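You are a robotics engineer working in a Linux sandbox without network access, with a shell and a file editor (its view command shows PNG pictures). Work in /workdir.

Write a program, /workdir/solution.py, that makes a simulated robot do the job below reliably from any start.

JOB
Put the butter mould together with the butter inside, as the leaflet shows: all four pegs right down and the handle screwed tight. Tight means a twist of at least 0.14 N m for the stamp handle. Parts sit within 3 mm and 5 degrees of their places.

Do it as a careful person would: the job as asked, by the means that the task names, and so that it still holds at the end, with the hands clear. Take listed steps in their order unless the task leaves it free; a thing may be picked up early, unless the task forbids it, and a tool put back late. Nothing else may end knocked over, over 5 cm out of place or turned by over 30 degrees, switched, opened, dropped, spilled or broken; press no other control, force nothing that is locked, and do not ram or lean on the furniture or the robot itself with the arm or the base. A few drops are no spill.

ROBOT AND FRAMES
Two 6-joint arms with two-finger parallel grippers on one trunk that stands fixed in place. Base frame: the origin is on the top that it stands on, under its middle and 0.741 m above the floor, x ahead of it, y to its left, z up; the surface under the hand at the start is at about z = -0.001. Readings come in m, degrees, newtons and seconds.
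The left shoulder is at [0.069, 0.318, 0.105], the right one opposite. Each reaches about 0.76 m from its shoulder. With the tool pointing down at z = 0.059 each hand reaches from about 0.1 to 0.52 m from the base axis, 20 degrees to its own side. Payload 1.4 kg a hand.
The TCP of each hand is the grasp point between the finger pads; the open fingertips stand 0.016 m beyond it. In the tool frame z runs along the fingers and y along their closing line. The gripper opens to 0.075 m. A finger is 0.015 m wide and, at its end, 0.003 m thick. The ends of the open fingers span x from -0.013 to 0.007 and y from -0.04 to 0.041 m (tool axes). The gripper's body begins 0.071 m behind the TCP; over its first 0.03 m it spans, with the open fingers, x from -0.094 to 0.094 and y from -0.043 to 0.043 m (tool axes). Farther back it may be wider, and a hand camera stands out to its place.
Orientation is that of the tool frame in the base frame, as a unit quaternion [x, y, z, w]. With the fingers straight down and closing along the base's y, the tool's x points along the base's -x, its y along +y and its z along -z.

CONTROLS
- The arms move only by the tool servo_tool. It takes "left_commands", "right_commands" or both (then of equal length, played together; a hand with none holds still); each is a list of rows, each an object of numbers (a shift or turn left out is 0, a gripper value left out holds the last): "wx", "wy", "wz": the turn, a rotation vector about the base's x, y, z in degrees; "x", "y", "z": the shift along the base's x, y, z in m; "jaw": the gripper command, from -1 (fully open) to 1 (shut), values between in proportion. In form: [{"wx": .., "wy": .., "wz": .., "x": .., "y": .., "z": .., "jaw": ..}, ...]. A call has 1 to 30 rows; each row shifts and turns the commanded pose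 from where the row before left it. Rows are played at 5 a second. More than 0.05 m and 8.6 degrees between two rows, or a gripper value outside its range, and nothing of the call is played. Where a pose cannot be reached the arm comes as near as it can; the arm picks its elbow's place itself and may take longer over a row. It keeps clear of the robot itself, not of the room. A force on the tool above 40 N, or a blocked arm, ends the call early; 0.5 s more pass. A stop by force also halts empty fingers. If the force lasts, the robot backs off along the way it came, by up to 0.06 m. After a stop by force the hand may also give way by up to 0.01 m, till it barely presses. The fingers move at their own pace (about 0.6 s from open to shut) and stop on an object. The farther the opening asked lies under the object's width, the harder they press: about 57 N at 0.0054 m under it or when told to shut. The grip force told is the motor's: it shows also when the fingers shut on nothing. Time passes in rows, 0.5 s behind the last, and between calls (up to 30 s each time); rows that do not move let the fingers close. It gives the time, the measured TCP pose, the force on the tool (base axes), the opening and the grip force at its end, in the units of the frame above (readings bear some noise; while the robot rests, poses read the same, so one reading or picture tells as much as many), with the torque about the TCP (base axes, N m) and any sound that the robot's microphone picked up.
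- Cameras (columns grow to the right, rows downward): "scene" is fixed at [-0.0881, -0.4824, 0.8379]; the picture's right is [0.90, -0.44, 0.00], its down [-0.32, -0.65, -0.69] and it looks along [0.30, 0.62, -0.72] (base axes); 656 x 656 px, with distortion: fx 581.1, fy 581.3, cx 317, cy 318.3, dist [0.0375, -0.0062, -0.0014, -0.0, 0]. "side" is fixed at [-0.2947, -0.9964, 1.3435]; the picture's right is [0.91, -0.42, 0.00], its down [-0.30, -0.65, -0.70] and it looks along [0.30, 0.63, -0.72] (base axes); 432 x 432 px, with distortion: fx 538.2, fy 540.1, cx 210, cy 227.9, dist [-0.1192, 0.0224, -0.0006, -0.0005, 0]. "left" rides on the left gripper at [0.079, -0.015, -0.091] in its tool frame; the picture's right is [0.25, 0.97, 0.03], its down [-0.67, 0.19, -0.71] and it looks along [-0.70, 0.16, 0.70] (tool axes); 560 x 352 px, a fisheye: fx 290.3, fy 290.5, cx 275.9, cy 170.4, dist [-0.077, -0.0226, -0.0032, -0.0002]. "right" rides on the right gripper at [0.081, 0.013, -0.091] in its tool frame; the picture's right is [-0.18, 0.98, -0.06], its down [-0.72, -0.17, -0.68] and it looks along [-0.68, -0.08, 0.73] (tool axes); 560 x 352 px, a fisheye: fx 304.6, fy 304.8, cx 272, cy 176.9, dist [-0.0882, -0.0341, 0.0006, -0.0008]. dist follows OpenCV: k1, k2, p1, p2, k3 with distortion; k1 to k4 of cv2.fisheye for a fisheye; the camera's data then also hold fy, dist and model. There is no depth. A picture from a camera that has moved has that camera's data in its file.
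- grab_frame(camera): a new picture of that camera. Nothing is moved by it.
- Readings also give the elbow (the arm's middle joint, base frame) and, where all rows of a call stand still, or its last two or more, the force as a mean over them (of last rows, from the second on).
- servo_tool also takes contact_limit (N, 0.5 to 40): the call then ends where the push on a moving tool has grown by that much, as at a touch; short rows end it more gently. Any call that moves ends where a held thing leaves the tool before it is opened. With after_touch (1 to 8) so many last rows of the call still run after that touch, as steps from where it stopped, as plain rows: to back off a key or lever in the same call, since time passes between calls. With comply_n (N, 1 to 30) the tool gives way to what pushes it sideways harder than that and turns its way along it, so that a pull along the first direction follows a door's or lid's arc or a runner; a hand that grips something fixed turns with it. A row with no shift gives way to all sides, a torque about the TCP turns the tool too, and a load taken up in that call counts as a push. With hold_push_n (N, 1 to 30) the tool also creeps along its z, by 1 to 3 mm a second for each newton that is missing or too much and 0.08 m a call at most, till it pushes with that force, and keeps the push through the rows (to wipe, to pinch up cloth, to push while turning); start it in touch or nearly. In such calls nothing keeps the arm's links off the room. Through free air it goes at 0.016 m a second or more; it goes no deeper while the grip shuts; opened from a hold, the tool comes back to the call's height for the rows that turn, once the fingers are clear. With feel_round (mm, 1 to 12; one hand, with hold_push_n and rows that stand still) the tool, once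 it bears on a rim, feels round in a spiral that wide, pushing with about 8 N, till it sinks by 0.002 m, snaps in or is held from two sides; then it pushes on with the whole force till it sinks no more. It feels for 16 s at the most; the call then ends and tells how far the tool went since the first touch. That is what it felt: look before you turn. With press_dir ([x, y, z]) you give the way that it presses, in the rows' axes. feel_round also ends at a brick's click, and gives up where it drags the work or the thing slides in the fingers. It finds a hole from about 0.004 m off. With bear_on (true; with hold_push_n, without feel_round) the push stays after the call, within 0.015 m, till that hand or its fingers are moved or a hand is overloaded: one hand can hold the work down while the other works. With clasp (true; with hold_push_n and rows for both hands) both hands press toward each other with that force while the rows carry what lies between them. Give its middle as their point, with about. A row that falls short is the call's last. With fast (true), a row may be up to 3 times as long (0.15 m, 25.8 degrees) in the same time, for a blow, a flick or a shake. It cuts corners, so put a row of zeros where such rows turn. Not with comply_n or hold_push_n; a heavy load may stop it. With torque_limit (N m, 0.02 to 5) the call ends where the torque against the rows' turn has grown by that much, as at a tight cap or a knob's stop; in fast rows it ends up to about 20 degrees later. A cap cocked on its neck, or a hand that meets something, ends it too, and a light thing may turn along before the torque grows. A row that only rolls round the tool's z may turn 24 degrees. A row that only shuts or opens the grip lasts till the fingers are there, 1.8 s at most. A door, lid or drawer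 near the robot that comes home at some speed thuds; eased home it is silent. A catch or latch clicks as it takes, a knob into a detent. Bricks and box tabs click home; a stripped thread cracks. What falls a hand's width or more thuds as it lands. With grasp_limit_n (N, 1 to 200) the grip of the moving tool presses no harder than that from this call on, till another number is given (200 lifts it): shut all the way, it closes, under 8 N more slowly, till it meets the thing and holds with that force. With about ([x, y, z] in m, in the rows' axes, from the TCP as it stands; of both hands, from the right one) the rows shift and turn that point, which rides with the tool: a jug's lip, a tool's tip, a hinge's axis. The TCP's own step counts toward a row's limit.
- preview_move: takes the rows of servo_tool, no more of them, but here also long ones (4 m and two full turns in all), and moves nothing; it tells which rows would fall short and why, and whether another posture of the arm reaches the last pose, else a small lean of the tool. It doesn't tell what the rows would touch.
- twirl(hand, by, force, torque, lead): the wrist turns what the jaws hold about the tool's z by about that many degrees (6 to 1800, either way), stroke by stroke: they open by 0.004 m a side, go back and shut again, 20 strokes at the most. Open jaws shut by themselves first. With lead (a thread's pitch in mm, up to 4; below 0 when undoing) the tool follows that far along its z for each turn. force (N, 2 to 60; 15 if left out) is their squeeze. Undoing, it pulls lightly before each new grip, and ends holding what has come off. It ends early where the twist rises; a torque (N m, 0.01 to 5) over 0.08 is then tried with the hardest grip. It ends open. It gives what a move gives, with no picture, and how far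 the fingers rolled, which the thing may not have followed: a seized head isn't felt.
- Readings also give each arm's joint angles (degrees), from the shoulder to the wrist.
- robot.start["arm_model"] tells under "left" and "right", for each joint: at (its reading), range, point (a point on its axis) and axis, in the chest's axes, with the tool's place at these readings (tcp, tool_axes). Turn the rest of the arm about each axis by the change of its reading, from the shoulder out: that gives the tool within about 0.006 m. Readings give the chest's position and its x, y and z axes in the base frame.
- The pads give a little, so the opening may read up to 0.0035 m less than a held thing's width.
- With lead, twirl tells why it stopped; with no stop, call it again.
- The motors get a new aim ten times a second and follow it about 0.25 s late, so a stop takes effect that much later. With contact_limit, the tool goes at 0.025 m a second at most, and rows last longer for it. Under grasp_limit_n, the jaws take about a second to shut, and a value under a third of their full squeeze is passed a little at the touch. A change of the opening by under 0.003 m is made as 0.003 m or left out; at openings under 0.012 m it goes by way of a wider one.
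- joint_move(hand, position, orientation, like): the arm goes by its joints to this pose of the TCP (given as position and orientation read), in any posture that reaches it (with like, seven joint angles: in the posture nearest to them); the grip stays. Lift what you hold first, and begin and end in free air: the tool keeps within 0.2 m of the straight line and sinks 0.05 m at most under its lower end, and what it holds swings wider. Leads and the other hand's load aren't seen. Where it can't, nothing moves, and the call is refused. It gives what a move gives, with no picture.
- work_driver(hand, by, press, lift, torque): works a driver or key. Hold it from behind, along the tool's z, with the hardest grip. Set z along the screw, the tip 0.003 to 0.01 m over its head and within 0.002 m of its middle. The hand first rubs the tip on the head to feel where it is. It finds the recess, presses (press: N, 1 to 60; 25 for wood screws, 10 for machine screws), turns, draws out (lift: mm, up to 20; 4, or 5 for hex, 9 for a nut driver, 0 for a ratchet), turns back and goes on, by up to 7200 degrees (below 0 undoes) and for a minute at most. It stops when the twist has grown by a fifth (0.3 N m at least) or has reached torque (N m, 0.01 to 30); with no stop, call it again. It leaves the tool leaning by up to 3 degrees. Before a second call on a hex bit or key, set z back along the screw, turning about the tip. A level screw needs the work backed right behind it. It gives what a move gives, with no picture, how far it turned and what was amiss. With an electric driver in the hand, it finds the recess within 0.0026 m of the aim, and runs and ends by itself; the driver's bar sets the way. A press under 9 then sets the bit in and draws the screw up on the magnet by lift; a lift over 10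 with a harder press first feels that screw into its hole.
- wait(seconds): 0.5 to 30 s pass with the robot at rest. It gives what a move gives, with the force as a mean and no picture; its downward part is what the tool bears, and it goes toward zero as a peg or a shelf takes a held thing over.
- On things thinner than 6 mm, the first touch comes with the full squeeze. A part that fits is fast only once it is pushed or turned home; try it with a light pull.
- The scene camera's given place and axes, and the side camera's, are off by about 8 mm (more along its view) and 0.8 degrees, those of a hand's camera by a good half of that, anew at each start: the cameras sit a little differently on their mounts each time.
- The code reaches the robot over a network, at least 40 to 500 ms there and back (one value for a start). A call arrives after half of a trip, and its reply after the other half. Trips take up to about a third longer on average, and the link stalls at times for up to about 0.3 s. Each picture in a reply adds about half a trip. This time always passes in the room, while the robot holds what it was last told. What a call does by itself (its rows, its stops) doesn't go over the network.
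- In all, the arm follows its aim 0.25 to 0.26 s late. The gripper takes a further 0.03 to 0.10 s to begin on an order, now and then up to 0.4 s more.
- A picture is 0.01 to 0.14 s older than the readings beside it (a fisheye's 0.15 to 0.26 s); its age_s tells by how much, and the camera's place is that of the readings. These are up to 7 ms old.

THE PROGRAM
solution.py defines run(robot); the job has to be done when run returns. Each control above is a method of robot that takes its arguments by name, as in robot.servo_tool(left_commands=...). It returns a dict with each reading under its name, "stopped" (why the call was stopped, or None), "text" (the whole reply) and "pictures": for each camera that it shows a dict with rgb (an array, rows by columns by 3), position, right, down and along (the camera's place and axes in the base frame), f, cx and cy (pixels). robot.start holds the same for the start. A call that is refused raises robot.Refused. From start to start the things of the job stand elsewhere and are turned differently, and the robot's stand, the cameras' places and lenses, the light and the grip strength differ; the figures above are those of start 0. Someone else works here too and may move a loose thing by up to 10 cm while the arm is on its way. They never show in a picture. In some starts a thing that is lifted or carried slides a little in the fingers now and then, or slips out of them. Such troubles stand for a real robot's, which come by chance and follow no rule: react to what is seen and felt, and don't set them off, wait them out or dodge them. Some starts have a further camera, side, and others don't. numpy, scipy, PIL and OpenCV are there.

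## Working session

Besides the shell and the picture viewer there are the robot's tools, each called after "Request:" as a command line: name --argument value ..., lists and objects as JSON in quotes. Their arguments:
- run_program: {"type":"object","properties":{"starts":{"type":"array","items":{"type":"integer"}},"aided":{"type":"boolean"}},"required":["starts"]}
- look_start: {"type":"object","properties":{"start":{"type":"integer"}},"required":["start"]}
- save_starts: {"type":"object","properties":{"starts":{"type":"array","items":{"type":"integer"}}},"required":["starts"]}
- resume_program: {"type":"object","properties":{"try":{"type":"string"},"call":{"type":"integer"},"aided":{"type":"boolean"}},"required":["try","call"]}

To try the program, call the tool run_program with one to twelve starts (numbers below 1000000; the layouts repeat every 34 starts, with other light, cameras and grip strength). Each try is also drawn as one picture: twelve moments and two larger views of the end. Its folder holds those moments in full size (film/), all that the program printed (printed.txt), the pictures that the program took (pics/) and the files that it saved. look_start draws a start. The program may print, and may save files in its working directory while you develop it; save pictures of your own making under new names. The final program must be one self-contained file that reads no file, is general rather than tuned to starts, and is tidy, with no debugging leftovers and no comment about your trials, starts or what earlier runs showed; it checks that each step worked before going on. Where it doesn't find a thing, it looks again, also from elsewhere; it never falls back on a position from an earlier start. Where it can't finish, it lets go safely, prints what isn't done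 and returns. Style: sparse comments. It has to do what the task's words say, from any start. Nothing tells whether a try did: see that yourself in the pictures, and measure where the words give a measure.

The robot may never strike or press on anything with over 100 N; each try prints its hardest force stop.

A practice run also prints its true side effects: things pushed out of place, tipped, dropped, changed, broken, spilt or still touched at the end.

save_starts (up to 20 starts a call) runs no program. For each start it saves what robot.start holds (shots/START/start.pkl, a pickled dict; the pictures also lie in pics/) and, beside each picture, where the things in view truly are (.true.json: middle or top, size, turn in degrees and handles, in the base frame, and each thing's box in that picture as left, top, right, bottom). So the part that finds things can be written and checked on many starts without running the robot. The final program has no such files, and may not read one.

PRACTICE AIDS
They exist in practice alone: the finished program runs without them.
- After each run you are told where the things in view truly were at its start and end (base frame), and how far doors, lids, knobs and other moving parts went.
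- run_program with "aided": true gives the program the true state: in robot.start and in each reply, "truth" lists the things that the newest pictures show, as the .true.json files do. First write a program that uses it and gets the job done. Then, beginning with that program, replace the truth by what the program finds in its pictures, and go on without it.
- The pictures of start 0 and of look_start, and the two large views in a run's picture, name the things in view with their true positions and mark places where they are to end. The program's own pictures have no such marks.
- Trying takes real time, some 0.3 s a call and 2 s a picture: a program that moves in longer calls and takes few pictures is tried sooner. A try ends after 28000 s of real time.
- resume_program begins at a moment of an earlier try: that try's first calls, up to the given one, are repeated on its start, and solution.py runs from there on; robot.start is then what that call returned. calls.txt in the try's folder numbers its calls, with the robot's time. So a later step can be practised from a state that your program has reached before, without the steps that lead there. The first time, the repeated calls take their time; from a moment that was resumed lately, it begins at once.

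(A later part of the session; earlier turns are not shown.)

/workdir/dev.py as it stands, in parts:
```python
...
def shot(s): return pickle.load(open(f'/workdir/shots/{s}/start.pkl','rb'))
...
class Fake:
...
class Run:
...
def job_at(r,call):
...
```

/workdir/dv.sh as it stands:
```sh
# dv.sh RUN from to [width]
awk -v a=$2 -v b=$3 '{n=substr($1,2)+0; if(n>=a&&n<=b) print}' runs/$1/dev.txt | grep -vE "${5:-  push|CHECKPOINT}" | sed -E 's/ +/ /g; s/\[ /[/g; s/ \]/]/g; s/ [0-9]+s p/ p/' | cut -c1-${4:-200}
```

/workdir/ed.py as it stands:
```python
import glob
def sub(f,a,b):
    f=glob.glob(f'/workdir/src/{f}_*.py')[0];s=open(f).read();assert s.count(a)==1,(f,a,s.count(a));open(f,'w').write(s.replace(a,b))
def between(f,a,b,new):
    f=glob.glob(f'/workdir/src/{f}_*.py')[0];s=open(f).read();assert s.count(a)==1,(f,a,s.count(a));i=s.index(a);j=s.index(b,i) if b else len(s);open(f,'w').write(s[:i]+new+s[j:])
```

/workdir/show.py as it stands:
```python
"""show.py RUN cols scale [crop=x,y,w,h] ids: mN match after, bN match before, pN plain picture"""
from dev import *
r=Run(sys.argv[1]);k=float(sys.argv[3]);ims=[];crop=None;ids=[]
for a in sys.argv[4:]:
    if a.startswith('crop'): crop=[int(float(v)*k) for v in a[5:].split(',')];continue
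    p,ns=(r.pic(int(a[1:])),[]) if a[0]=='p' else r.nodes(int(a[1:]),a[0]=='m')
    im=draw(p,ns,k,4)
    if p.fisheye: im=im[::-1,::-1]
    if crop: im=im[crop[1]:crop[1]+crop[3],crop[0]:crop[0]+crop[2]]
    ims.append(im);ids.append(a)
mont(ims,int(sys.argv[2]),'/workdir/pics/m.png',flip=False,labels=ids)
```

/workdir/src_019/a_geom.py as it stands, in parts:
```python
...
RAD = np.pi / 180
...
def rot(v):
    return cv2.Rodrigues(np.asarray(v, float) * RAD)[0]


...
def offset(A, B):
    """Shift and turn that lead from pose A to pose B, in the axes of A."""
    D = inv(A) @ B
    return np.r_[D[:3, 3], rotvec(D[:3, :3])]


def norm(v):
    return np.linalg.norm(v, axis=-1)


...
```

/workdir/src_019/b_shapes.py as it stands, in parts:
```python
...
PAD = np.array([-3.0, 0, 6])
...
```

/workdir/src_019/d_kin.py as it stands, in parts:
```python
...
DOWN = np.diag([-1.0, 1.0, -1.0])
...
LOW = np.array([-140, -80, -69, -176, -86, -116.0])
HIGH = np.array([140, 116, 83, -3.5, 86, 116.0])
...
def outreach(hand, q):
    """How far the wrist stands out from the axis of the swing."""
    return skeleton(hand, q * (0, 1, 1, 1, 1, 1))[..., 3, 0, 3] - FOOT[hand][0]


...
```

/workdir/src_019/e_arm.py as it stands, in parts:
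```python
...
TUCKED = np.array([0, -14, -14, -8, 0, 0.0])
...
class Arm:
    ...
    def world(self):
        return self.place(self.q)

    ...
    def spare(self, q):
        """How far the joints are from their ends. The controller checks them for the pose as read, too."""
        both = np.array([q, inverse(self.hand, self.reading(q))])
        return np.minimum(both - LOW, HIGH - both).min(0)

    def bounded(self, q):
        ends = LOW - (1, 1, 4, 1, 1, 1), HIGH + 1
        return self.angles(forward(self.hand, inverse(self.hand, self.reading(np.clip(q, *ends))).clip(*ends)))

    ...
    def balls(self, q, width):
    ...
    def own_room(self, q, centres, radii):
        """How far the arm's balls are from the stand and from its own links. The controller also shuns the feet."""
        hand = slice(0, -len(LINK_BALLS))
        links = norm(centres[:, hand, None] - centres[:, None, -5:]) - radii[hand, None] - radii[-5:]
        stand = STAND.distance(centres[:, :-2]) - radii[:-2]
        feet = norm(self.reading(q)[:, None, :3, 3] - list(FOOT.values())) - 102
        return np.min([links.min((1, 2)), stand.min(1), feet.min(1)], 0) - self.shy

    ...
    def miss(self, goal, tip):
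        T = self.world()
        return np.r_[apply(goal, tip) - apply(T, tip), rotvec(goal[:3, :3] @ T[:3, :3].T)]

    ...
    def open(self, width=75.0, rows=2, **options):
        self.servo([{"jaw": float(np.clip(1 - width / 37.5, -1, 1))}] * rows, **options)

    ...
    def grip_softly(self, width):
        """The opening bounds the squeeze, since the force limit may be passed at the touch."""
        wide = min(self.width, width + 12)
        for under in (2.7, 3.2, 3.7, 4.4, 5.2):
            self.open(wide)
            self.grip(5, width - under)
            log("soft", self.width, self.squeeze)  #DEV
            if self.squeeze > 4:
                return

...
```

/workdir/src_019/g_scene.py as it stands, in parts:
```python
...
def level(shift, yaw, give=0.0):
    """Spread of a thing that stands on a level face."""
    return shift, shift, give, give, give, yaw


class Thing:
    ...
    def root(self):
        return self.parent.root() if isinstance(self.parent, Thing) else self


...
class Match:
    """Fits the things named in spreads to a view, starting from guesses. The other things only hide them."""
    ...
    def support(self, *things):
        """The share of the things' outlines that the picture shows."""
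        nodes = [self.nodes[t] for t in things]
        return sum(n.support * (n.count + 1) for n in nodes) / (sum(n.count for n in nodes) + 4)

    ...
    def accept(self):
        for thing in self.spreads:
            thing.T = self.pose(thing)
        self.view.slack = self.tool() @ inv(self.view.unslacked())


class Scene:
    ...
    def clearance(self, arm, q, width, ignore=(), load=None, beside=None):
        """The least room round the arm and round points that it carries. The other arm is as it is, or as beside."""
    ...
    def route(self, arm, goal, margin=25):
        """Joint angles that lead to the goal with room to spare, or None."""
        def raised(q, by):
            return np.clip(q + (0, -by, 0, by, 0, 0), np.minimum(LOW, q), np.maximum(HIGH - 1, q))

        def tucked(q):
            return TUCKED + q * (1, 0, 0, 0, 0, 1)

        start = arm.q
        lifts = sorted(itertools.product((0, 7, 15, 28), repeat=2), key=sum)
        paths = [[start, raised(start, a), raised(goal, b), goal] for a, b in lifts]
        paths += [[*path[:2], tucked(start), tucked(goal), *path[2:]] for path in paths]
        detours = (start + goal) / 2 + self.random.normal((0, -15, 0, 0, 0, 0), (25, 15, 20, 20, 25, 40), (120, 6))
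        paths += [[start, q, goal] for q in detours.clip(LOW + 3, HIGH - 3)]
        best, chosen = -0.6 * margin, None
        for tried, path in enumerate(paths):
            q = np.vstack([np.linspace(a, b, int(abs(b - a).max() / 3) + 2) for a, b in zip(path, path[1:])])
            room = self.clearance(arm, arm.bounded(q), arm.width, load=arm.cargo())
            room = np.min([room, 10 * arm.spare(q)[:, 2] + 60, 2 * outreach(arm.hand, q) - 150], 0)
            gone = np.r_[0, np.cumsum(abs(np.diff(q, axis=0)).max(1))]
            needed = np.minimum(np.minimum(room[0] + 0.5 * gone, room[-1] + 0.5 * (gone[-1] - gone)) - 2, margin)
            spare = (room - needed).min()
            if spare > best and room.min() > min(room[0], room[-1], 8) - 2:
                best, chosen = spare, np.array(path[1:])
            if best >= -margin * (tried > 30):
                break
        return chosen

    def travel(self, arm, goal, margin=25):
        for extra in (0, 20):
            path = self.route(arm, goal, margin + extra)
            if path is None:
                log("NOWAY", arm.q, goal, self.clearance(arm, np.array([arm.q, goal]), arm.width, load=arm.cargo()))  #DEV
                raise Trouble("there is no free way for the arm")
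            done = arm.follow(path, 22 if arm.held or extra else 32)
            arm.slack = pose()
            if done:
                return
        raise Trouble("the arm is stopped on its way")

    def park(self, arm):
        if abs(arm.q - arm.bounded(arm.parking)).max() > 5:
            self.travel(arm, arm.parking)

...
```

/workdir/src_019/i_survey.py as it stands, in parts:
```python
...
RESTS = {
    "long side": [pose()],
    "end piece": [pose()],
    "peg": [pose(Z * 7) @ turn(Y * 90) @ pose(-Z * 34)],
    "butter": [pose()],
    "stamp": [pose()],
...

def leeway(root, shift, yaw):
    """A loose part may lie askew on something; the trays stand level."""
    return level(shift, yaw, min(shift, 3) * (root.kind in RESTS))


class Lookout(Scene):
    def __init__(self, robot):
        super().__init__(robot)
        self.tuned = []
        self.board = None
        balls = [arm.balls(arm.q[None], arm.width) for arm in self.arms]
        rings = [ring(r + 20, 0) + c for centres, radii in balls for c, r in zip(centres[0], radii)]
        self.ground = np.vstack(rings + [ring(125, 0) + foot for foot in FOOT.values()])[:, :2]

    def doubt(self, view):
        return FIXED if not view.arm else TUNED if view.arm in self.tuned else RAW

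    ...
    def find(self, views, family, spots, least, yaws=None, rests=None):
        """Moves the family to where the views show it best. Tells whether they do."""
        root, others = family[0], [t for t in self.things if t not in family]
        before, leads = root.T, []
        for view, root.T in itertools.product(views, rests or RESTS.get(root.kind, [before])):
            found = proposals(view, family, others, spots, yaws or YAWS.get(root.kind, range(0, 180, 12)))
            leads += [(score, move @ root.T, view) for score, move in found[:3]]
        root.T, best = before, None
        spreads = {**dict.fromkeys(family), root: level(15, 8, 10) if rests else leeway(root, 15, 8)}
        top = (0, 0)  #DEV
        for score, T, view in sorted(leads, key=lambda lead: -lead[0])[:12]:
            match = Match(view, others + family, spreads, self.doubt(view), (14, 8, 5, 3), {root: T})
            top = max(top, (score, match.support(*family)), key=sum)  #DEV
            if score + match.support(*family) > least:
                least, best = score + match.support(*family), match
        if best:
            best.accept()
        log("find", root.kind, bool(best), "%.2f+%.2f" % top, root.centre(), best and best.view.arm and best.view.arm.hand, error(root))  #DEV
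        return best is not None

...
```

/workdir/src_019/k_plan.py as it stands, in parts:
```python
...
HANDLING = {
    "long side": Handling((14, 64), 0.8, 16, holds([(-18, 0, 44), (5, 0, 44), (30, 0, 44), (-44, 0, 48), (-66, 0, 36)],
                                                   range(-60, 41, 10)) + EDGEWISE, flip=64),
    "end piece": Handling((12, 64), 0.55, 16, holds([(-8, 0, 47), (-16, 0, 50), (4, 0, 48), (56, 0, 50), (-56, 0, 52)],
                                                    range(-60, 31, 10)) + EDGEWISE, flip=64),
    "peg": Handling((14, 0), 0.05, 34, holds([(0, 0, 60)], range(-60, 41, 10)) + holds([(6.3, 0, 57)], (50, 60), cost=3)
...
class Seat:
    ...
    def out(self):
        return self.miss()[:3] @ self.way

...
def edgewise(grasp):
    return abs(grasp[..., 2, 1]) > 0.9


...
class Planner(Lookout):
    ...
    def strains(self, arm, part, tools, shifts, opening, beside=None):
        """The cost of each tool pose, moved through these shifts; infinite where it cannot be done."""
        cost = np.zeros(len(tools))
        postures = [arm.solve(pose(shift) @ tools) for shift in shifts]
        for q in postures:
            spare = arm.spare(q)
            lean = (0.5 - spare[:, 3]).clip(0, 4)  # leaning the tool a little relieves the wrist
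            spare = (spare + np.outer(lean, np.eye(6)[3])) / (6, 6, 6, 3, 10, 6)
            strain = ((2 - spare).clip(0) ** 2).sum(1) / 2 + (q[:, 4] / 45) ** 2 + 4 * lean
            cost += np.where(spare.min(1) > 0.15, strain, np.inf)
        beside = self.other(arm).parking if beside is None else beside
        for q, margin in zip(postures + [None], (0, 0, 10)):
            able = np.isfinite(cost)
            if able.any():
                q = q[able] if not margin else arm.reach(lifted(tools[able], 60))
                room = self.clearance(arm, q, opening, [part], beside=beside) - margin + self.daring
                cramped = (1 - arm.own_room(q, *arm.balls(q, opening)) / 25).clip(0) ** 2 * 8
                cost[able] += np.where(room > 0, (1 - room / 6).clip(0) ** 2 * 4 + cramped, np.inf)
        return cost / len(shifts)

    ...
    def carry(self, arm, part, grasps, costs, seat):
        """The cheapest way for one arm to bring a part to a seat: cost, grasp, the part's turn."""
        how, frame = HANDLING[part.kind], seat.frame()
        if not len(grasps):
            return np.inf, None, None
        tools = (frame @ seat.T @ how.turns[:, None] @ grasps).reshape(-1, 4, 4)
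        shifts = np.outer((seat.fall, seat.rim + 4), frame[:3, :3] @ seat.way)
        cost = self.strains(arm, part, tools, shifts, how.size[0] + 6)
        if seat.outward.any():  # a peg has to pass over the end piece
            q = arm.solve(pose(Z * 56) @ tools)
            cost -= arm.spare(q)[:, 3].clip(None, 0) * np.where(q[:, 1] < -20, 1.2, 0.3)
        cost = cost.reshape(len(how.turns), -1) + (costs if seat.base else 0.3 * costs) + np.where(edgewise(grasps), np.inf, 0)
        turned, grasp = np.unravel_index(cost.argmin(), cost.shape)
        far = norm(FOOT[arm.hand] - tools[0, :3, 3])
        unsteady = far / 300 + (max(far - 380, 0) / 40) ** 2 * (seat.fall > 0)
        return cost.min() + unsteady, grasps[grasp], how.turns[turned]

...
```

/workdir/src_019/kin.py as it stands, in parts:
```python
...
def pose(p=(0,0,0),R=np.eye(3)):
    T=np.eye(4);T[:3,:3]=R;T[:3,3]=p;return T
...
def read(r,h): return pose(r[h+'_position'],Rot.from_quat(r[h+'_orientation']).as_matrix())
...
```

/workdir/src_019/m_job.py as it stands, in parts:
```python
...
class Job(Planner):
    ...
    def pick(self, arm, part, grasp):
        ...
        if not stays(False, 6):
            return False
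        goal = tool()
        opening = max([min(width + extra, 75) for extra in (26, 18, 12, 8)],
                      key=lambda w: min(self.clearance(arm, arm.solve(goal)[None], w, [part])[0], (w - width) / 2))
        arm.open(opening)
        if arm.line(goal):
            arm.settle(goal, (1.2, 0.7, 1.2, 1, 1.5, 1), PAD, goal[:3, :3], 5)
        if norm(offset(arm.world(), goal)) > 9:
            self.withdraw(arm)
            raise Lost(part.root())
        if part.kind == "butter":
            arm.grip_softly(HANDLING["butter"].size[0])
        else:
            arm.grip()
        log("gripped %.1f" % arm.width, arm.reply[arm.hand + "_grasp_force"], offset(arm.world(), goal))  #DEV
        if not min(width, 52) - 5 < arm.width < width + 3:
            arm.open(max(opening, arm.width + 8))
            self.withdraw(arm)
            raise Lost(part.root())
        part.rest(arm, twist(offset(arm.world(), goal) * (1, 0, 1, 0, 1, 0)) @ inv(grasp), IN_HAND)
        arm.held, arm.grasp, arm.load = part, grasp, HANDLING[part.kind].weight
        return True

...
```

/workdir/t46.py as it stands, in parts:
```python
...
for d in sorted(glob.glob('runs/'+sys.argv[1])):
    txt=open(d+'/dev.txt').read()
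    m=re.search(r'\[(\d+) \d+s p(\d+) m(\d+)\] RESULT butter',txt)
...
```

```bash
cd /workdir && cat > t47.py <<'E'
from dev import *
np.set_printoptions(precision=0)
r=Run('019_start0');job=job_at(r,387);job.walls=r.states[387]['walls']
arm=job.arms[1];o=job.arms[0];o.motors=o.parking.copy()
a=np.array([99.7,-36.4,30.6,-8.6,13,-91.5]);b=np.array([122.3,-25.4,39.7,-20,11.2,73.3])
arm.motors=a;arm.width=75
print(arm.shy,job.walls)
for path in ([a,b],[a,TUCKED+a*(1,0,0,0,0,1),TUCKED+b*(1,0,0,0,0,1),b]):
    q=np.vstack([np.linspace(a,b,8) for a,b in zip(path,path[1:])])
    print(job.clearance(arm,arm.bounded(q),75));print(arm.own_room(q,*arm.balls(q,75)));print(10*arm.spare(q)[:,2]+60);print(2*outreach('right',q)-150)
print(job.route(arm,b))
E
python t47.py
```

```text
5.0 [[    1.    -0. -1114.]
 [    1.    -0.  -892.]]
[78. 78. 76. 69. -6. 23. 42. 38.]
[42. 44. 38. 34. -3. 11. 23. 23.]
[584. 571. 558. 545. 532. 519. 506. 493.]
[ 89. 105. 121. 135. 149. 161. 172. 183.]
[ 78.  78.  78.  63.  29.   5.  -0.  15.  15. -17.  12.   7.  34.  31. -11. -30. -30. -36. -24.   4.  16.  17.  28.  38.]
[ 42.  45.  47.  31.  15.   3.  -0.   7.   7.  -9.   6.   4.  17.  15.  -5. -15. -15. -18. -12.   2.   8.   8.  14.  23.]
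[584. 648. 711. 775. 793. 728. 663. 598. 598. 597. 596. 596. 595. 594. 593. 592. 592. 671. 749. 800. 723. 646. 570. 493.]
[ 89. 111. 132. 152. 172. 191. 209. 226. 226. 226. 226. 226. 226. 226. 226. 226. 226. 235. 240. 239. 233. 222. 205. 183.]
None
```

```bash
cd /workdir && cat > edit9.py <<'E'
from ed import *
sub('g','''        detours = (start + goal) / 2 + self.random.normal((0, -15, 0, 0, 0, 0), (25, 15, 20, 20, 25, 40), (120, 6))
        paths += [[start, q, goal] for q in detours.clip(LOW + 3, HIGH - 3)]
''','''        for detour in self.random.normal((0, -15, 0, 0, 0, 0), (30, 15, 20, 20, 25, 40), (120, 6)):
            for between in ([(start + goal) / 2 + detour], (start, goal) + detour * (1, 0.5, 0.5, 0.3, 0.3, 0)):
                paths.append([start, *np.clip(between, LOW + 3, HIGH - 3), goal])
''')
sub('g','''            path = self.route(arm, goal, margin + extra)
            if path is None:
''','''            path = self.route(arm, goal, margin + extra)
            if path is None and goal is not arm.parking:
                self.park(arm)
                path = self.route(arm, goal, margin + extra)
            if path is None:
''')
sub('e','''        for under in (2.7, 3.2, 3.7, 4.4, 5.2):''','''        for under in (1.2, 1.7, 2.2, 2.7, 3.3, 4):''')
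sub('e','''            if self.squeeze > 4:''','''            if self.squeeze > 3.7:''')
sub('k','''        cost = np.zeros(len(tools))
        postures''','''        cost, most = np.zeros(len(tools)), min(1 + self.daring / 2, 4) if part.kind == "butter" else 4
        postures''')
sub('k','''(0.5 - spare[:, 3]).clip(0, 4)  #''','''(0.5 - spare[:, 3]).clip(0, most)  #''')
E
python edit9.py && python t47.py | tail -4; sh dv.sh 019_start7 0 999 220 | grep -A14 -m1 "PLAN butter"
```

```text
[ 42.  45.  47.  31.  15.   3.  -0.   7.   7.  -9.   6.   4.  17.  15.  -5. -15. -15. -18. -12.   2.   8.   8.  14.  23.]
[584. 648. 711. 775. 793. 728. 663. 598. 598. 597. 596. 596. 595. 594. 593. 592. 592. 671. 749. 800. 723. 646. 570. 493.]
[ 89. 111. 132. 152. 172. 191. 209. 226. 226. 226. 226. 226. 226. 226. 226. 226. 226. 235. 240. 239. 233. 222. 205. 183.]
None
[389 p97 m290] PLAN butter left tilt 30 cost 6.9 direct
[391 p98 m291] look 0.94 slack [0.2 0. 0.4 0.1 0.1 -0.] | butter 0.94/94 [0.3 0.4 -1.7 3.5 -4.3 0.]
[391 p98 m291] part 0.94/94 err [-2. 3.3 0.7]
[393 p99 m292] look 0.95 slack [-0.1 -0.1 0.5 0.1 -0. 0.] | butter 0.95/124 [-0.4 0.2 -0.4 0.5 0. -0.2]
[393 p99 m292] part 0.95/124 err [-1.8 3.6 1.1]
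[402 p99 m292] SAYS servo_tool ['stopped in row 4 (left hand): the held thing left the tool; the commanded pose is now the measured one'] stopped in row 4 (left hand): the held thing left the tool; the commanded pose is 
[402 p99 m292] soft 49.2 0.1
[404 p99 m292] soft 49.2 0.2
[406 p99 m292] soft 49.2 0.0
[408 p99 m292] soft 46.699999999999996 2.9
[410 p99 m292] soft 46.5 3.8
[410 p99 m292] gripped 46.5 3.8 [-0.1 -0.1 -3.8 4.1 1.8 0.1]
[413 p99 m292] LOST butter
[416 p100 m298] find butter True 0.86+0.86 [418. -81.8 32.1] right err [-0. 0.8 -4.1]
[418 p101 m304] find butter True 0.90+0.82 [418.6 -81.9 27.] right err [-0.6 0.9 1.]
```

```bash
cd /workdir && cat >> t47.py <<'E'
for d in ((-40,0,0,0,0,0),(-40,10,-10,0,0,0),(-70,0,0,0,0,0)):
    path=[a,a+d,b+d,b]
    q=np.vstack([np.linspace(a,b,8) for a,b in zip(path,path[1:])])
    print(job.clearance(arm,arm.bounded(q),75));print(2*outreach('right',q)-150)
print(arm.parking,job.route(arm,arm.parking));arm.motors=arm.parking;print(job.route(arm,b))
E
python t47.py | tail -12; grep -n "STAND" src/b_shapes.py
```

```text
[78. 78. 78. 78. 78. 78. 78. 78. 78. 78. 76. 68. -7. 21. 49. 41. 41. 35. 35. 40. 38. 29. 30. 38.]
[ 89.  89.  89.  89.  89.  89.  89.  89.  89. 105. 121. 135. 149. 161. 172. 183. 183. 183. 183. 183. 183. 183. 183. 183.]
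[78. 78. 78. 78. 78. 78. 78. 78. 78. 78. 78. 78. 57. 78. 77. 75. 75. 36. 16. 29. 16.  8. 19. 38.]
[ 89. 100. 110. 121. 133. 144. 156. 167. 167. 185. 202. 218. 232. 246. 258. 269. 269. 256. 244. 231. 219. 207. 195. 183.]
[78. 78. 78. 78. 78. 78. 78. 78. 78. 78. 76. 64. -9. 20. 66. 49. 49. 49. 51. 41. 34. 39. 29. 38.]
[ 89.  89.  89.  89.  89.  89.  89.  89.  89. 105. 121. 135. 149. 161. 172. 183. 183. 183. 183. 183. 183. 183. 183. 183.]
[-65. -14. -14.  -8.   0.   0.] [[100. -36.  31.  -9.  13. -91.]
 [-65. -14. -14.  -8.   0.   0.]
 [-65. -14. -14.  -8.   0.   0.]]
[[-65. -14. -14.  -8.   0.   0.]
 [122. -32.  40. -13.  11.  73.]
 [122. -25.  40. -20.  11.  73.]]
33:STAND = Shape([lathe([(52, 0), (52, 38), (34, 80)]), Solid(np.vstack([ring(28, 70), ring(36, 600, -190)]))]
```

```bash
cd /workdir && cat > t48.py <<'E'
from dev import *
import re
np.set_printoptions(precision=1)
for d in sorted(glob.glob('runs/'+sys.argv[1])):
    txt=open(d+'/dev.txt').read();r=Run(d[5:]);out=[]
    for kind in ('butter','stamp'):
        m=re.search(r'PLAN '+kind+r'.*\n.*\n.*m(\d+)\] part .*\n.*\n.*m(\d+)\] part \S+ (.*)',txt)
        if not m: continue
        ts=[[t for t in r.matches[int(k)]['things'] if t[0]==kind][0] for k in m.groups()[:2]]
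        out.append('%s %s %s %s %s'%(kind[0],ts[0][2][2,:2]/RAD,ts[0][3][2,:2]/RAD,ts[1][3][2,:2]/RAD,m.group(3)))
    print(d[5:].replace('start',''),*out)
E
python t48.py '01[89]*' | sed -E 's/ +/ /g; s/\[ /[/g'; sed -n 1,58p src/b_shapes.py | grep -n -A8 "def pat"; grep -n "tile" src/b_shapes.py
```

```text
018_1
018_13 b [-2.2 1.4] [0. 0.5] [0.2 0.3] c0.97 err [1.8 3.4 -2.8] s [0.2 -0. ] [0.7 -0.1] [0.2 -0.3] c0.88 err [0.5 1.7 -0.5]
018_15 b [-0.4 0.2] [-0.6 0.6] [-0.5 0.6] c0.98 err [4.1 -0.3 -2.6] s [0.6 -0.4] [0.3 0.4] [0.5 0.5] c0.79 err [5.1 -0.9 -1.6]
018_16 b [0.4 0.1] [0.5 0.1] [0.4 0.3] c0.87 err [0.3 1.3 -1.6] s [0.3 -0.1] [0.1 -0.8] [-0.1 -0.8] c0.68 err [-2.7 0.5 -2.3]
018_17
018_20
018_22 b [-0.9 0.2] [-0.7 -0.7] [-0.6 -0.7] c0.95 err [-5.8 4.7 -2.8] s [0.7 0. ] [-0.8 -0.9] [-0.3 -0.9] c0.84 err [-6.6 2.3 -2.7]
018_24
018_26
018_30 b [-0.6 0.6] [-0.1 0.3] [0.3 0. ] c0.67 err [-1.5 0.7 -2.9] s [0.5 -1.6] [0.9 -0.7] [0.6 -0.4] c0.68 err [0.5 -2.8 -0.3]
018_33 b [0.1 0. ] [-1. 0.2] [-0.8 0. ] c0.84 err [-1. 4.2 -2.4] s [-0.4 -0.2] [-0.9 -0.6] [-0.2 -0.3] c0.79 err [-5.8 0.2 0.3]
018_6 b [-1.1 0. ] [-0.1 0.2] [-0.1 0.2] c0.93 s [0.7 -3.8] [0.2 -1. ] [0.1 -1.6] c0.67 err [-1.6 -0.6 -2.3]
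019_0
019_1 b [1.4 -7.7] [-1.4 -9.5] [-1.9 -9.6] err [1.3 4.3 -1.4] s [0.3 0.9] [-0.3 -1. ] [-0.7 -0.7] err [0.6 4.5 0.1]
019_17 b [-0.4 -0.5] [0.2 0.1] [0.1 0.2] err [5.4 2. -1.5] s [1. -0.] [-0.1 -0. ] [-0.2 -0.1] err [3.7 5.5 -0.4]
019_2 b [2.8 -0.4] [1.9 0. ] [0.5 0.6] err [-0.4 1.6 -1.6] s [-0.1 1.1] [0.7 -0.8] [0.4 -0.5] err [-2. 0.4 -0.4]
019_20 b [0. 0.2] [-0.3 -0.1] [-0.2 -0.1] err [0.3 1.4 -2.3] s [1. -2.8] [0.1 -0.1] [0.1 -0.3] err [0.3 0.9 -0. ]
019_24 b [-0.5 0.8] [0.1 -0.1] [-0.3 -0.2] err [3.7 -1.3 -4.3] s [-0.5 -0.9] [-0.9 -0.2] [1.6 -0.6] err [2. 1.4 -4.5]
019_26 b [-0.3 -1.6] [-0.7 -0.3] [-0.3 -0.1] err [-2.5 -1.5 -1.1] s [0.4 -1.4] [0. -1.] [0.1 -0.8] err [-3.3 -2.9 -1. ]
019_3 b [0.2 1.3] [-1.4 0.6] [-0.7 0.2] err [-1.8 3.4 -0.8] s [1.9 0.9] [1.1 0.5] [1.2 0.1] err [-0.4 -3.4 -1.5]
019_4 b [-4.6 0.4] [-2.2 -0.3] [-3.5 -0.6] err [-7.1 -1.7 -1.2] s [0.5 0. ] [0.5 0.4] [0.5 0.2] err [-4.4 -0.8 0.5]
019_7 b [0.2 0.3] [4.5 3.8] [4.4 4.3] err [-1.8 3.6 1.1]
019_8 b [3.3 2.3] [4.7 1.9] [4.8 1.5] err [2. 2.4 -2.5] s [0.7 -0.6] [0.1 -0.4] [0.2 -0.6] err [0.8 4.4 -2.7]
019_9 b [0.2 0.3] [-0. -0.1] [0.1 -0.2] err [1.5 2.6 -2.5] s [-6.1 0.4] [-5.7 -0.4] [-5.9 -0.6] err [3.3 3.4 -0.1]
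19:def pat(x, y, z, r):
20-    corner = unit(np.array([v for v in itertools.product((0, 1.0), repeat=3) if max(v)])) * r + (x - r, y - r, z - r)
21-    return Solid(np.vstack([corner * s + Z * z for s in itertools.product(SIGNS, repeat=3)]), "pale")
22-
23-
24-def page(x, up, wide, high):
25-    """Corners of a rectangle on the leaflet."""
26-    return apply(pose((0, -96, 3), rot(X * 62.1)), [(x + a * wide, up + b * high, 0) for a in SIGNS for b in SIGNS])
27-
53:    "tile": Shape([box(70, 42, (1, 8), "white")]),
```

```bash
cd /workdir && cat > edit9.py <<'E'
from ed import *
between('g','''        for detour in self.random.normal(''','''        best, chosen =''','''        detours = (start + goal) / 2 + self.random.normal((0, -15, 0, 0, 0, 0), (25, 15, 20, 20, 25, 40), (120, 6))
        paths += [[start, q, goal] for q in detours.clip(LOW + 3, HIGH - 3)]
''')
between('i','def leeway(','\n\nclass Lookout','''def leeway(root, shift, yaw):
    """A loose part may lie on something. What has been found level is taken to stay so."""
    give = min(shift, 3) * (root.kind in RESTS)
    tilt = give * (abs(root.T[2, :3]).max() < 0.9999)
    return shift, shift, give, tilt, tilt, yaw
''')
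between('i','''        root.T, best = before, None
''','''        if best:
            best.accept()''','''        best = None
        top = (0, 0)  #DEV
        for score, root.T, view in sorted(leads, key=lambda lead: -lead[0])[:12]:
            for askew in (False, True) if rests else (False,):
                spreads = {**dict.fromkeys(family), root: level(15, 8, 10) if askew else leeway(root, 15, 8)}
                match = Match(view, others + family, spreads, self.doubt(view), (14, 8, 5, 3))
                merit = score + match.support(*family) - 0.08 * askew
                top = max(top, (score, match.support(*family)), key=sum)  #DEV
                if merit > least:
                    least, best = merit, match
        root.T = before
''')
sub('m','''        if norm(offset(arm.world(), goal)) > 9:
''','''        miss = offset(arm.world(), goal)
        if norm(miss) > 9 or part.kind == "butter" and abs(miss[3::2]).max() > 2.5 + self.daring / 2:
''')
E
python edit9.py; sh dv.sh 019_start17 488 560 200 | head -60
```

```text
[491 p116 m297] look 0.64 slack [1.9 0.1 0.3 -0.1 0.5 0.6] | board 0.00/0 [3.4 2.1 -0. 0. 0. 2.] | handle 0.78/76 [1. -0.1 -1.9 -0.4 0.9 -0.]
[493 p117 m298] look 0.65 slack [0.8 0. 0.1 0. 0.6 0.2] | board 0.00/0 [1.2 1.1 -0. 0. 0. -1.6] | handle 0.71/75 [-0.1 -0. -0. -0.2 0.1 0.]
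[495 p118 m299] look 0.33 slack [-0.7 -0.2 -0.7 -0. -0.1 -0.3] | board 0.00/0 [-0.7 -0.2 0. -0. -0. 0.1] | handle 0.57/33 [-0.4 0. -0.5 0.3 0.3 0.]
[495 p118 m299] LOST board
[497 p119 m302] find board False 0.41+0.59 [321.6 204.5 18.2] None err [-1.6 -3.5 -3.2]
[501 p120 m305] find board True 0.47+0.87 [318.3 195.4 18.2] left err [1.7 5.6 -3.2]
[503 p121 m308] find board True 0.49+0.86 [319.1 196.9 18.2] left err [0.9 4.1 -3.2]
[506 p122 m309] look 0.26 slack [-0.2 0.1 -0.2 -0.1 -0.5 -0.] | board 0.00/0 [-3. 2.1 -0. -0. -0. 2.8] | handle 0.73/75 [1.9 -0.4 -0.3 -0.3 -2.3 -0.1]
[506 p122 m309] LOST board
[508 p123 m312] find board False 0.35+0.78 [319.1 196.9 18.2] None err [0.9 4.1 -3.2]
[511 p124 m315] find board True 0.64+0.79 [316.5 199.4 18.2] left err [3.5 1.6 -3.2]
[513 p125 m318] find board True 0.60+0.84 [317.5 197.3 18.2] left err [2.5 3.7 -3.2]
[516 p126 m319] look 0.64 slack [0.9 0.1 -0.2 -0. -0.1 0.3] | board 0.00/0 [-3.8 2.6 -0. 0. -0. 0.2] | handle 0.76/74 [2.2 -0.3 -0.1 -0.2 -2.3 -0.]
[518 p127 m320] look 0.63 slack [-0.3 -0.2 0. -0. 0.6 0.1] | board 0.00/0 [0.5 -4.1 0. 0. 0. 1.3] | handle 0.81/77 [-0. -0. -0. -0.1 -0.1 0.]
[520 p128 m321] look 0.38 slack [-0.2 -0.2 0.1 0.2 -0.3 -0.] | board 0.00/0 [0.1 -0.2 0. -0. -0. -0.5] | handle 0.82/73 [0.2 0.2 0.1 0.4 -0.1 0.]
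[520 p128 m321] LOST board
[523 p129 m324] find board True 0.52+0.76 [321.9 194.6 18.2] left err [-1.9 6.4 -3.2]
[525 p130 m327] find board True 0.56+0.66 [319.4 195.5 18.2] left err [0.6 5.5 -3.2]
[528 p131 m328] look 0.60 slack [-0.1 0.3 -0.1 0. 0.1 -0.8] | board 0.00/0 [-1.7 4.2 -0. -0. 0. 2.4] | handle 0.76/75 [-0. 0. 0. 0.3 -0. 0.]
[530 p132 m329] look 0.32 slack [0.4 -0.2 0.5 0.2 0.3 -0.1] | board 0.00/0 [0.5 -0.3 -0. -0. 0. -0.4] | handle 0.82/68 [-0. 0. -0. -0. 0.1 0.]
[530 p132 m329] LOST board
[533 p133 m332] find board False 0.45+0.72 [316.9 199.2 18.2] None err [3.1 1.8 -3.2]
[535 p134 m335] find board True 0.63+0.61 [323.9 197.1 18.2] left err [-3.9 3.9 -3.2]
[537 p135 m338] find board True 0.61+0.61 [309.4 195.4 18.2] left err [10.6 5.6 -3.2]
[539 p136 m339] look 0.63 slack [0.7 0.1 0.5 0. -0.3 0.] | board 0.00/0 [7.5 1. -0. 0. -0. -2.9] | handle 0.84/76 [-0. 0.1 -0. 0. -0.1 0.1]
[541 p137 m340] look 0.39 slack [-1.4 -0.2 -0.4 0. -0.1 -0.2] | board 0.00/0 [-5. -4.1 0. -0. -0. -1.] | handle 0.74/76 [0.1 0. 0. -0.1 0. 0.1]
[541 p137 m340] LOST board
[543 p138 m343] find board False 0.30+0.64 [316.6 198. 18.2] None err [3.4 3. -3.2]
[545 p139 m346] find board False 0.45+0.66 [316.6 198. 18.2] None err [3.4 3. -3.2]
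[548 p140 m349] find board True 0.71+0.57 [325.7 195.6 18.2] left err [-5.7 5.4 -3.2]
[550 p141 m352] find board False 0.50+0.69 [325.7 195.6 18.2] None err [-5.7 5.4 -3.2]
[552 p142 m355] find board True 0.56+0.65 [321.9 195.8 18.2] left err [-1.9 5.2 -3.2]
[555 p143 m356] look 0.45 slack [0.7 -0.2 0.1 0. -0.1 -0.1] | board 0.00/0 [1. -1.9 0. -0. -0. -0.3] | handle 0.86/74 [0.8 -0.1 -0.1 -0. -1.1 -0.]
[555 p143 m356] LOST board
[558 p144 m359] find board True 0.73+0.66 [324.8 195.4 18.2] left err [-4.8 5.6 -3.2]
[560 p145 m362] find board True 0.55+0.69 [322.7 196.3 18.2] left err [-2.7 4.7 -3.2]
```

```bash
cd /workdir && python show.py 019_start17 2 1.3 m297 m299 m309 m305 && sh dv.sh 019_start17 0 999 150 | grep "board" | awk 'NR%6==0' | cut -c1-120 | head -24
```

```text
[119 p41 m194] look 0.79 slack [-0.2 -0.3 0.3 -0.2 -0.1 0.2] | board 0.79/245 [0.3 -0.3 0. 0. -0. -0.] | long side 0.82/
[154 p49 m202] look 0.87 slack [-0.5 0.1 0.2 0.1 0. -0.1] | board 0.85/145 [0.5 0.1 0. -0. 0. -0.1] | long side 0.86/86 
[189 p57 m210] look 0.88 slack [-0.1 0.2 -0.5 -0. 0.1 -0.] | board 0.89/112 [0.2 0.2 0. 0. 0. -0.] | end piece 0.87/138 
[237 p65 m218] look 0.90 slack [-0.3 -0.4 -1. 0.1 0.2 0.] | board 0.88/70 [-0.4 0.2 0. 0. -0. -0.1] | end piece 0.92/93 
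[278 p73 m235] look 0.87 slack [0.6 0.4 -0.3 0. 0. -0.] | board 0.79/121 [-0.5 0.4 0. -0. -0. -0.1] | peg 0.68/27 [-0.2 
[324 p81 m261] look 0.86 slack [-0.1 -0.1 -0.4 -0.1 0.1 0.] | board 0.82/167 [1.3 -1. 0. 0. 0. -0.1] | peg 0.85/30 [1.1 
[370 p91 m271] look 0.90 slack [0. -0. -1.1 0. -0.1 0.] | board 0.85/147 [-0.7 1.2 0. -0. -0. -0.2] | peg 0.80/31 [0.5 -
[409 p99 m279] look 0.91 slack [-0.4 0.1 -1. 0.2 0. -0.] | board 0.86/80 [3.3 2. 0. -0. 0. -0.1] | butter 0.83/119 [0.7 
[435 p105 m285] look 0.93 slack [0.2 0. 0.7 -0.1 0. 0.] | board 0.90/47 [-0.1 0.1 -0. 0. 0. -0.] | butter 0.74/88 [-0.1 
[475 p113 m293] look 0.85 slack [-0. -0. -0. 0.3 -0.3 -0.] | board 0.95/91 [0.3 -0.6 0. -0. -0. -0.2] | stamp 0.69/139 [
[501 p120 m305] find board True 0.47+0.87 [318.3 195.4 18.2] left err [1.7 5.6 -3.2]
[513 p125 m318] find board True 0.60+0.84 [317.5 197.3 18.2] left err [2.5 3.7 -3.2]
[525 p130 m327] find board True 0.56+0.66 [319.4 195.5 18.2] left err [0.6 5.5 -3.2]
[537 p135 m338] find board True 0.61+0.61 [309.4 195.4 18.2] left err [10.6 5.6 -3.2]
[548 p140 m349] find board True 0.71+0.57 [325.7 195.6 18.2] left err [-5.7 5.4 -3.2]
[560 p145 m362] find board True 0.55+0.69 [322.7 196.3 18.2] left err [-2.7 4.7 -3.2]
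[586 p151 m368] look 0.73 slack [0.6 -0.6 -0.6 0.1 0.5 -0.2] | board 0.00/0 [-0.8 0.4 -0. 0. 0. -0.2] | handle 0.87/65 [
[642 p165 m426] look 0.87 slack [0.2 -0.1 -0.1 0.1 -0. -0.1] | board 0.00/0 [0.1 -0.1 0. 0. -0. -0.1] | handle 0.92/69 [
[688 p171 m432] look 0.93 slack [-0. -0. 0.2 -0.2 -0.2 0.] | board 0.94/137 [0.6 0.1 0. 0. 0. 0.2]
[754 p177 m438] look 0.91 slack [0. -0. -0.3 -0. -0.1 -0.] | board 0.94/138 [0.3 -0.3 0. 0. -0. 0.2]
[810 p183 m444] look 0.91 slack [0.1 -0.1 -0.2 -0.4 0.2 -0.] | board 0.81/85 [-1.6 -0.7 -0. 0. -0. 0.] | stamp 0.68/55 [
[842 p189 m450] look 0.93 slack [0.6 0.1 -0.7 0. 0.1 0.] | board 0.95/167 [-1.9 0.1 -0. -0. -0. -0.1] | peg 0.78/14 [-0.
[865 p195 m456] look 0.90 slack [0.1 -0. 0.1 -0. 0.1 0.] | board 0.93/166 [0.1 1.5 -0. 0. -0. 0.1] | peg 0.73/18 [-0.1 -
```

View /workdir/pics/m.png

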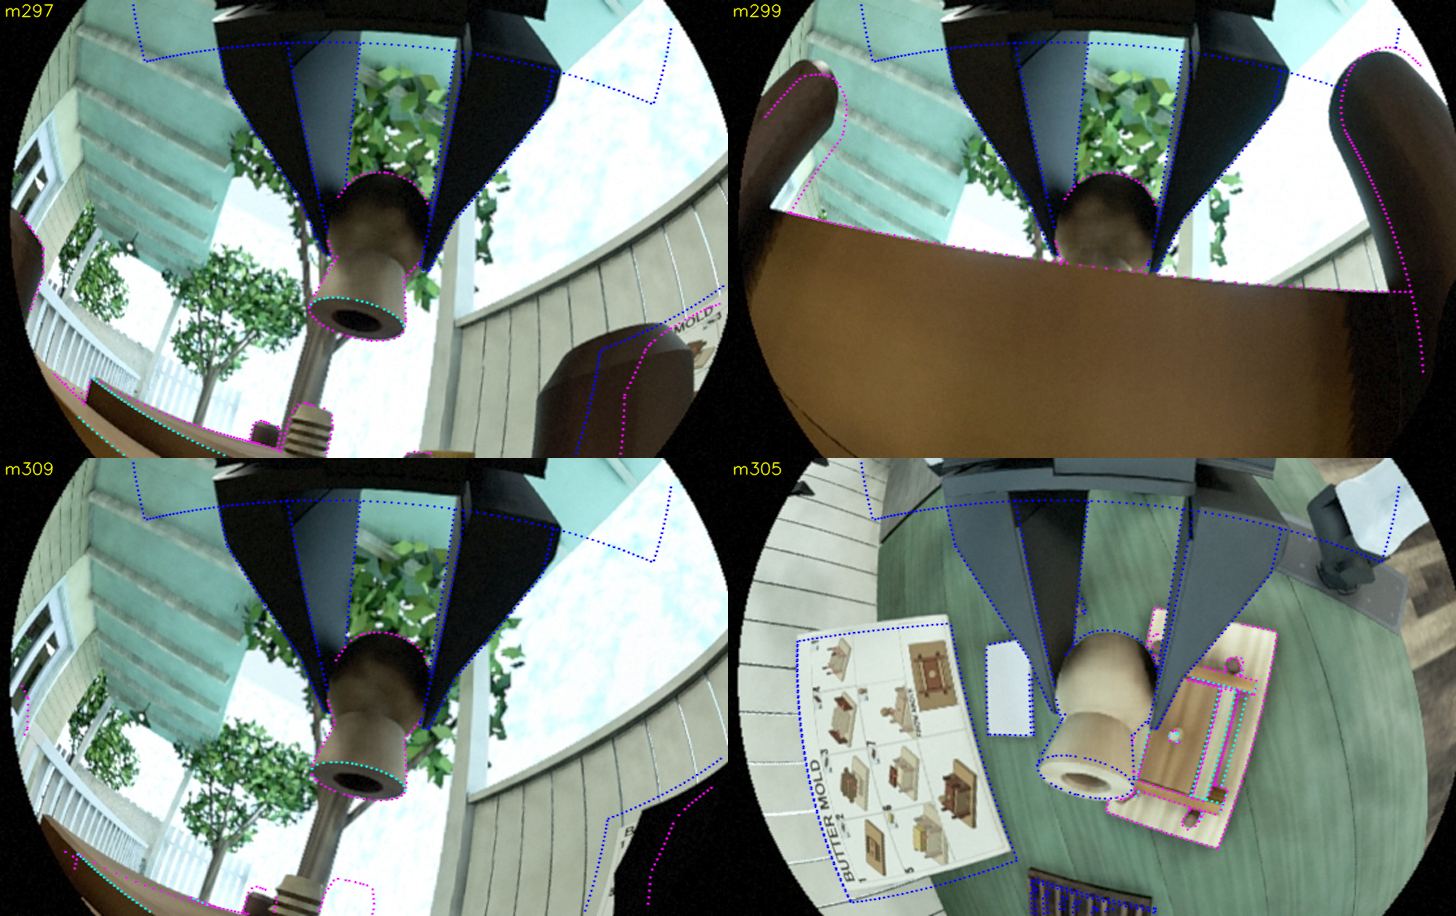

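```bash
cd /workdir && for d in runs/01[45689]*; do awk -v d=${d#runs/} '/PLAN handle/{on=1; s=s" "$8"/"$9"/"$11"/"($12=="direct"?"d":"v")} on&&/pecked/{p++} on&&/LOST/{l++} /CHECKPOINT screw/{on=0} END{if(s) print d,s,"pecks",p,"lost",l+0}' $d/dev.txt; done | sed 's/tilt\///g'; sh dv.sh 019_start1 515 565 170 | grep -v "^.*find" | head -24
```

```text
014_start12  -40/3.3/d pecks 1 lost 0
014_start2  75/4.4/d pecks 1 lost 0
014_start23  -40/2.9/d pecks 2 lost 0
014_start27  -35/2.9/d pecks 1 lost 0
014_start9  -45/3.1/d pecks 29 lost 1
015_start10  -35/1.9/d pecks 1 lost 0
015_start11  70/3.9/d pecks 1 lost 0
015_start14  -80/9.4/d pecks  lost 0
015_start5  -45/4.1/d pecks 1 lost 0
015_start7  -45/2.5/d pecks 1 lost 0
015_start8  80/4.9/d pecks 1 lost 0
016_start16  -80/8.4/v -45/3.0/d -40/2.7/d -40/2.7/d -40/2.7/d pecks  lost 1
016_start17  90/10.4/v 70/3.7/d pecks 1 lost 0
016_start18  -35/3.3/d pecks 1 lost 0
016_start24  -35/2.9/d pecks 3 lost 0
016_start29  -40/3.3/d pecks 1 lost 0
018_start13  -45/2.8/d pecks 1 lost 0
018_start15  95/11.3/d -60/39.1/v -40/2.8/d pecks 2 lost 0
018_start16  -80/6.7/v -40/2.7/d pecks 1 lost 0
018_start22  -45/3.6/d pecks 2 lost 0
018_start30  -85/6.6/v -40/2.6/d pecks 1 lost 0
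018_start33  95/42.9/v 100/43.0/v 105/42.9/v 125/42.8/v 125/10.8/v 70/4.2/d pecks 1 lost 4
018_start6  -45/2.9/d pecks 1 lost 0
019_start1  -30/38.4/v -30/38.3/v -30/38.5/v -60/7.9/d pecks 1 lost 3
019_start17  85/9.9/d 95/7.8/d 90/7.3/d pecks 2 lost 7
019_start2  75/4.8/d pecks 1 lost 0
019_start20  65/6.3/d pecks 4 lost 0
019_start24  -35/2.8/d pecks 1 lost 0
019_start26  -50/3.5/d pecks 1 lost 0
019_start3  -35/2.1/d pecks 1 lost 0
019_start4  -40/2.6/d pecks 1 lost 0
019_start8  80/4.7/d pecks 1 lost 0
019_start9  -40/2.8/d pecks 1 lost 0
[520 p121 m349] gripped 36.4 51.1 [0.6 -0.8 1.2 -0.3 -0.2 -0.]
[523 p121 m349] LOST handle
[527 p123 m373] PLAN handle left tilt -30 cost 38.3 [290. 330. 0.]
[529 p124 m374] look 0.85 slack [-0.1 -0.2 0.2 -0. -0. 0.] | handle 0.85/63 [-0.5 4. 0. 1.9 2.6 -0.4]
[529 p124 m374] part 0.85/63 err [0.7 0.7 -2.1]
[531 p125 m375] look 0.86 slack [0.9 0.7 -0.8 -0.1 0.1 -0.] | handle 0.86/69 [-0.4 -1.4 0.3 -0. 0.1 0.3]
[531 p125 m375] part 0.86/69 err [-0.3 -0.2 -2.5]
[539 p125 m375] gripped 35.8 51.2 [-0.1 -2.4 1.2 -0.1 0.2 -0.1]
[542 p125 m375] LOST handle
[546 p127 m399] PLAN handle left tilt -30 cost 38.5 [290. 330. 0.]
[548 p128 m400] look 0.80 slack [-0. 0.2 -0.1 -0. -0. 0.] | handle 0.80/61 [-1.7 -1.5 -0.9 1.7 1.8 0.2]
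[548 p128 m400] part 0.80/61 err [-1.7 0.7 -2.6]
[550 p129 m401] look 0.76 slack [0.9 0.1 0.2 0. 0. 0.] | handle 0.76/67 [0.6 -0.6 0.2 0.1 -0. -0.1]
[550 p129 m401] part 0.76/67 err [-2.3 0.2 -2.]
[558 p129 m401] gripped 35.8 51.1 [1.1 -3.6 2.1 0.4 -0.1 -0.2]
[561 p129 m401] LOST handle
[565 p131 m425] PLAN handle left tilt -60 cost 7.9 direct
```

```bash
cd /workdir && cat > edit9.py <<'E'
from ed import *
sub('m','arm.width < width + 3:','arm.width < width + 4.5:')
sub('k','''        cost = cost.reshape(len(how.turns), -1) + (costs if seat.base else 0.3 * costs) + np.where(edgewise(grasps), np.inf, 0)
''','''        sunk = ((grasps @ arm.mount)[:, 2, 3] < -21) & bool(seat.base)  # the camera would not see over the walls
        cost = cost.reshape(len(how.turns), -1) + np.where(edgewise(grasps) | sunk, np.inf, costs * (1 if seat.base else 0.3))
''')
E
python edit9.py; python - <<'E'
from dev import *
job=Job(Fake(shot(0)));h=HANDLING['handle']
for a in job.arms: print([(t,round((pose((0,0,36),rot(Y*t)@DOWN)@pose(-PAD)@a.mount)[2,3])) for t in (65,70,75,80,85)],PAD)
E
sh dv.sh 019_start1 176 200 190 CHECKP | cut -c1-170; echo;  sh dv.sh 019_start24 228 250 190 CHECKP | cut -c1-170
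```

```text
[(65, 151), (70, 146), (75, 140), (80, 133), (85, 126)] [-3.  0.  6.]
[(65, 153), (70, 148), (75, 142), (80, 135), (85, 128)] [-3.  0.  6.]
[178 p54 m192] look 0.82 slack [0.1 0.3 0.2 -0.2 0. 0.1] | board 0.71/105 [0.3 -0. -0. 0. -0. 0.1] | end piece 0.82/124 [0.2 -0. -0. 0. -0. 0.1]
[178 p54 m192] settled [-40.6 0.7 1. -1. -0.3 -0.3] true [-101.2 -0.7 52.] t0 err [0.5 -1.9 -1.1]
[186 p54 m192] settled [-37.3 0.7 1.3 -0.9 -1. 0.] [0. 0. 0.]
[187 p54 m192] push [1. 2.1 -0.2 0.7 -0.3 0.4] [0. 0. 0. 0. 0.7 0.] [-5.6, -0.4, -1.5]
[188 p55 m193] look 0.82 slack [0. 0. 0.1 0.5 0.3 -0.1] | board 0.69/110 [0. -0.1 -0. 0. 0. -0.5] | end piece 0.79/122 [0.2 0. -0.5 0.1 -0.4 -0.]
[188 p55 m193] pecked [-30.6 -0.9 0.9 0.1 0.4 0.3] [0. -0.3 0.2] [-5.6, -0.4, -1.5] true [-91.3 -1.9 53.] t1 err [0.1 -0.9 0.]
[189 p55 m193] push [2.5 4.6 -0.2 1.2 -0.5 0.6] [0. 0. 0. 0. 1.1 -0.4] [-5.8, 0.9, -1.1]
[190 p55 m193] push [2.1 3.7 -0.7 0.9 -0.4 0.7] [0. 0. 0. 0. 2. -0.4] [-4.0, -1.5, -1.1]
[191 p55 m193] push [2. 3.3 -0.7 0.8 -0.3 0.8] [0. 0. 0. 0. 2.9 -0.4] [-1.4, -1.6, 0.2]
[192 p55 m193] push [1.5 1.9 -0.6 0.5 -0.2 0.3] [0. 0. 0. 0. 3.3 -0.4] [-0.8, 0.0, 1.5]
[192 p55 m193] pushed [-26.5 -0.6 1.4 -0. 0.6 -0.1]
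[197 p56 m194] look 0.88 slack [-0.3 -0. -0.7 -0.1 -0.8 0.1] | board 0.82/80 [-0.3 3.9 -0. -0. -0. 0.6] | end piece 0.87/104 [-1.1 1.6 -0.1 -0.1 -0.3 -1.4]
[197 p56 m194] RESULT end piece False 0.87/104 [-29.2 -1.8 -0.1 0.3 -0.1 -1.4] true [-90.4 -1.4 52.] t0 err [-0.1 0.6 0.]
[199 p57 m195] look 0.92 slack [0.4 0.7 -1.8 0.3 0.1 0.1] | board 0.92/115 [1.3 -2.4 0. 0. 0. -0.4] | end piece 0.86/88 [0.4 0.1 0.5 0.1 1.1 0.5]
[199 p57 m195] RESULT end piece False 0.86/88 [-29.4 -1.4 0.3 -0.8 -0. -0.9] true [-90.4 -1.4 52.] t0 err [-0.1 -0.4 -0.4]

[231 p65 m205] look 0.86 slack [0.4 -0.3 0. 0.3 -0. -0.1] | board 0.86/194 [0.3 -0.4 0. 0. -0. 0.] | end piece 0.84/83 [-0. -0. 0.1 -0. -0. -0.]
[231 p65 m205] settled [40.4 2.2 1.4 0.4 0.6 -0.4] true [102.5 0.8 54.] t1 err [0.8 -1.2 0.5]
[235 p65 m205] settled [42.3 0.5 1.4 0.4 -0.1 -0.4] [0. 0. 0.]
[236 p65 m205] push [1.7 -2.1 1.1 -0.4 -0.5 0.1] [0. 0. 0. -0.2 0. 0.] [-4.9, 1.5, -0.1]
[237 p65 m205] push [1.5 -1.6 1.3 -0.2 -0.4 -0.1] [0. 0. -0.3 -0.2 0. 0.] [0.0, 0.5, -1.9]
[238 p66 m206] look 0.87 slack [-0.5 0.1 -0. -0.2 -0.1 0.1] | board 0.88/199 [-0.1 0.5 0. 0. 0. -0.1] | end piece 0.86/81 [0.1 -0. -0. -0. -0. -0.]
[238 p66 m206] pecked [35.1 -1.8 -0. -0.1 -0.6 0.3] [0. -0.8 -1.3] [0.0, 0.5, -1.9] true [96.6 -3. 52.] t0 err [0.8 -1.2 -0.1]
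[239 p66 m206] push [4.7 -2.5 -0. -0.5 -1. -0.7] [0. 0. 0. -0.7 0.6 -0.7] [-5.7, 1.3, 0.5]
[240 p66 m206] push [4.5 -2.7 0.1 -0.5 -1.1 -0.4] [0. 0. 0. -1.4 1.2 -1.] [-3.0, -0.7, 1.2]
[241 p66 m206] push [4.3 -2.6 0.2 -0.4 -1. -0.2] [0. 0. 0. -2.1 1.8 -1.] [-2.1, -1.6, 1.2]
[242 p66 m206] push [4.2 -2.1 0.3 -0.3 -1.1 0.1] [0. 0. 0. -2.7 2.5 -1.] [-5.2, 2.4, 1.6]
[242 p66 m206] pushed [33.1 -1.7 0. 0.1 -1.5 0.1]
[247 p67 m207] look 0.87 slack [0.1 -0. 0.2 0.1 0.1 -0.] | board 0.84/184 [0.9 -2.2 0. -0. -0. 0.1] | end piece 0.93/122 [1.4 -0.6 0.4 1.4 0.3 0.3]
[247 p67 m207] RESULT end piece False 0.93/122 [34.6 -1.4 0.4 -0.3 1.4 0.3] true [96.6 -3. 52.] t2 err [0.2 -1.7 -0.5]
[249 p68 m208] look 0.86 slack [-0.2 -0. 0.6 -0. -0.3 -0.1] | board 0.84/150 [-1.1 1.8 -0. 0. -0. -0.2] | end piece 0.79/88 [0. -0.4 -0.3 0.2 -0.4 0.1]
[249 p68 m208] RESULT end piece False 0.79/88 [35. -1.4 0.1 0.1 1.6 0.4] true [96.6 -3. 52.] t2 err [-0.4 -1.5 -0.2]
```

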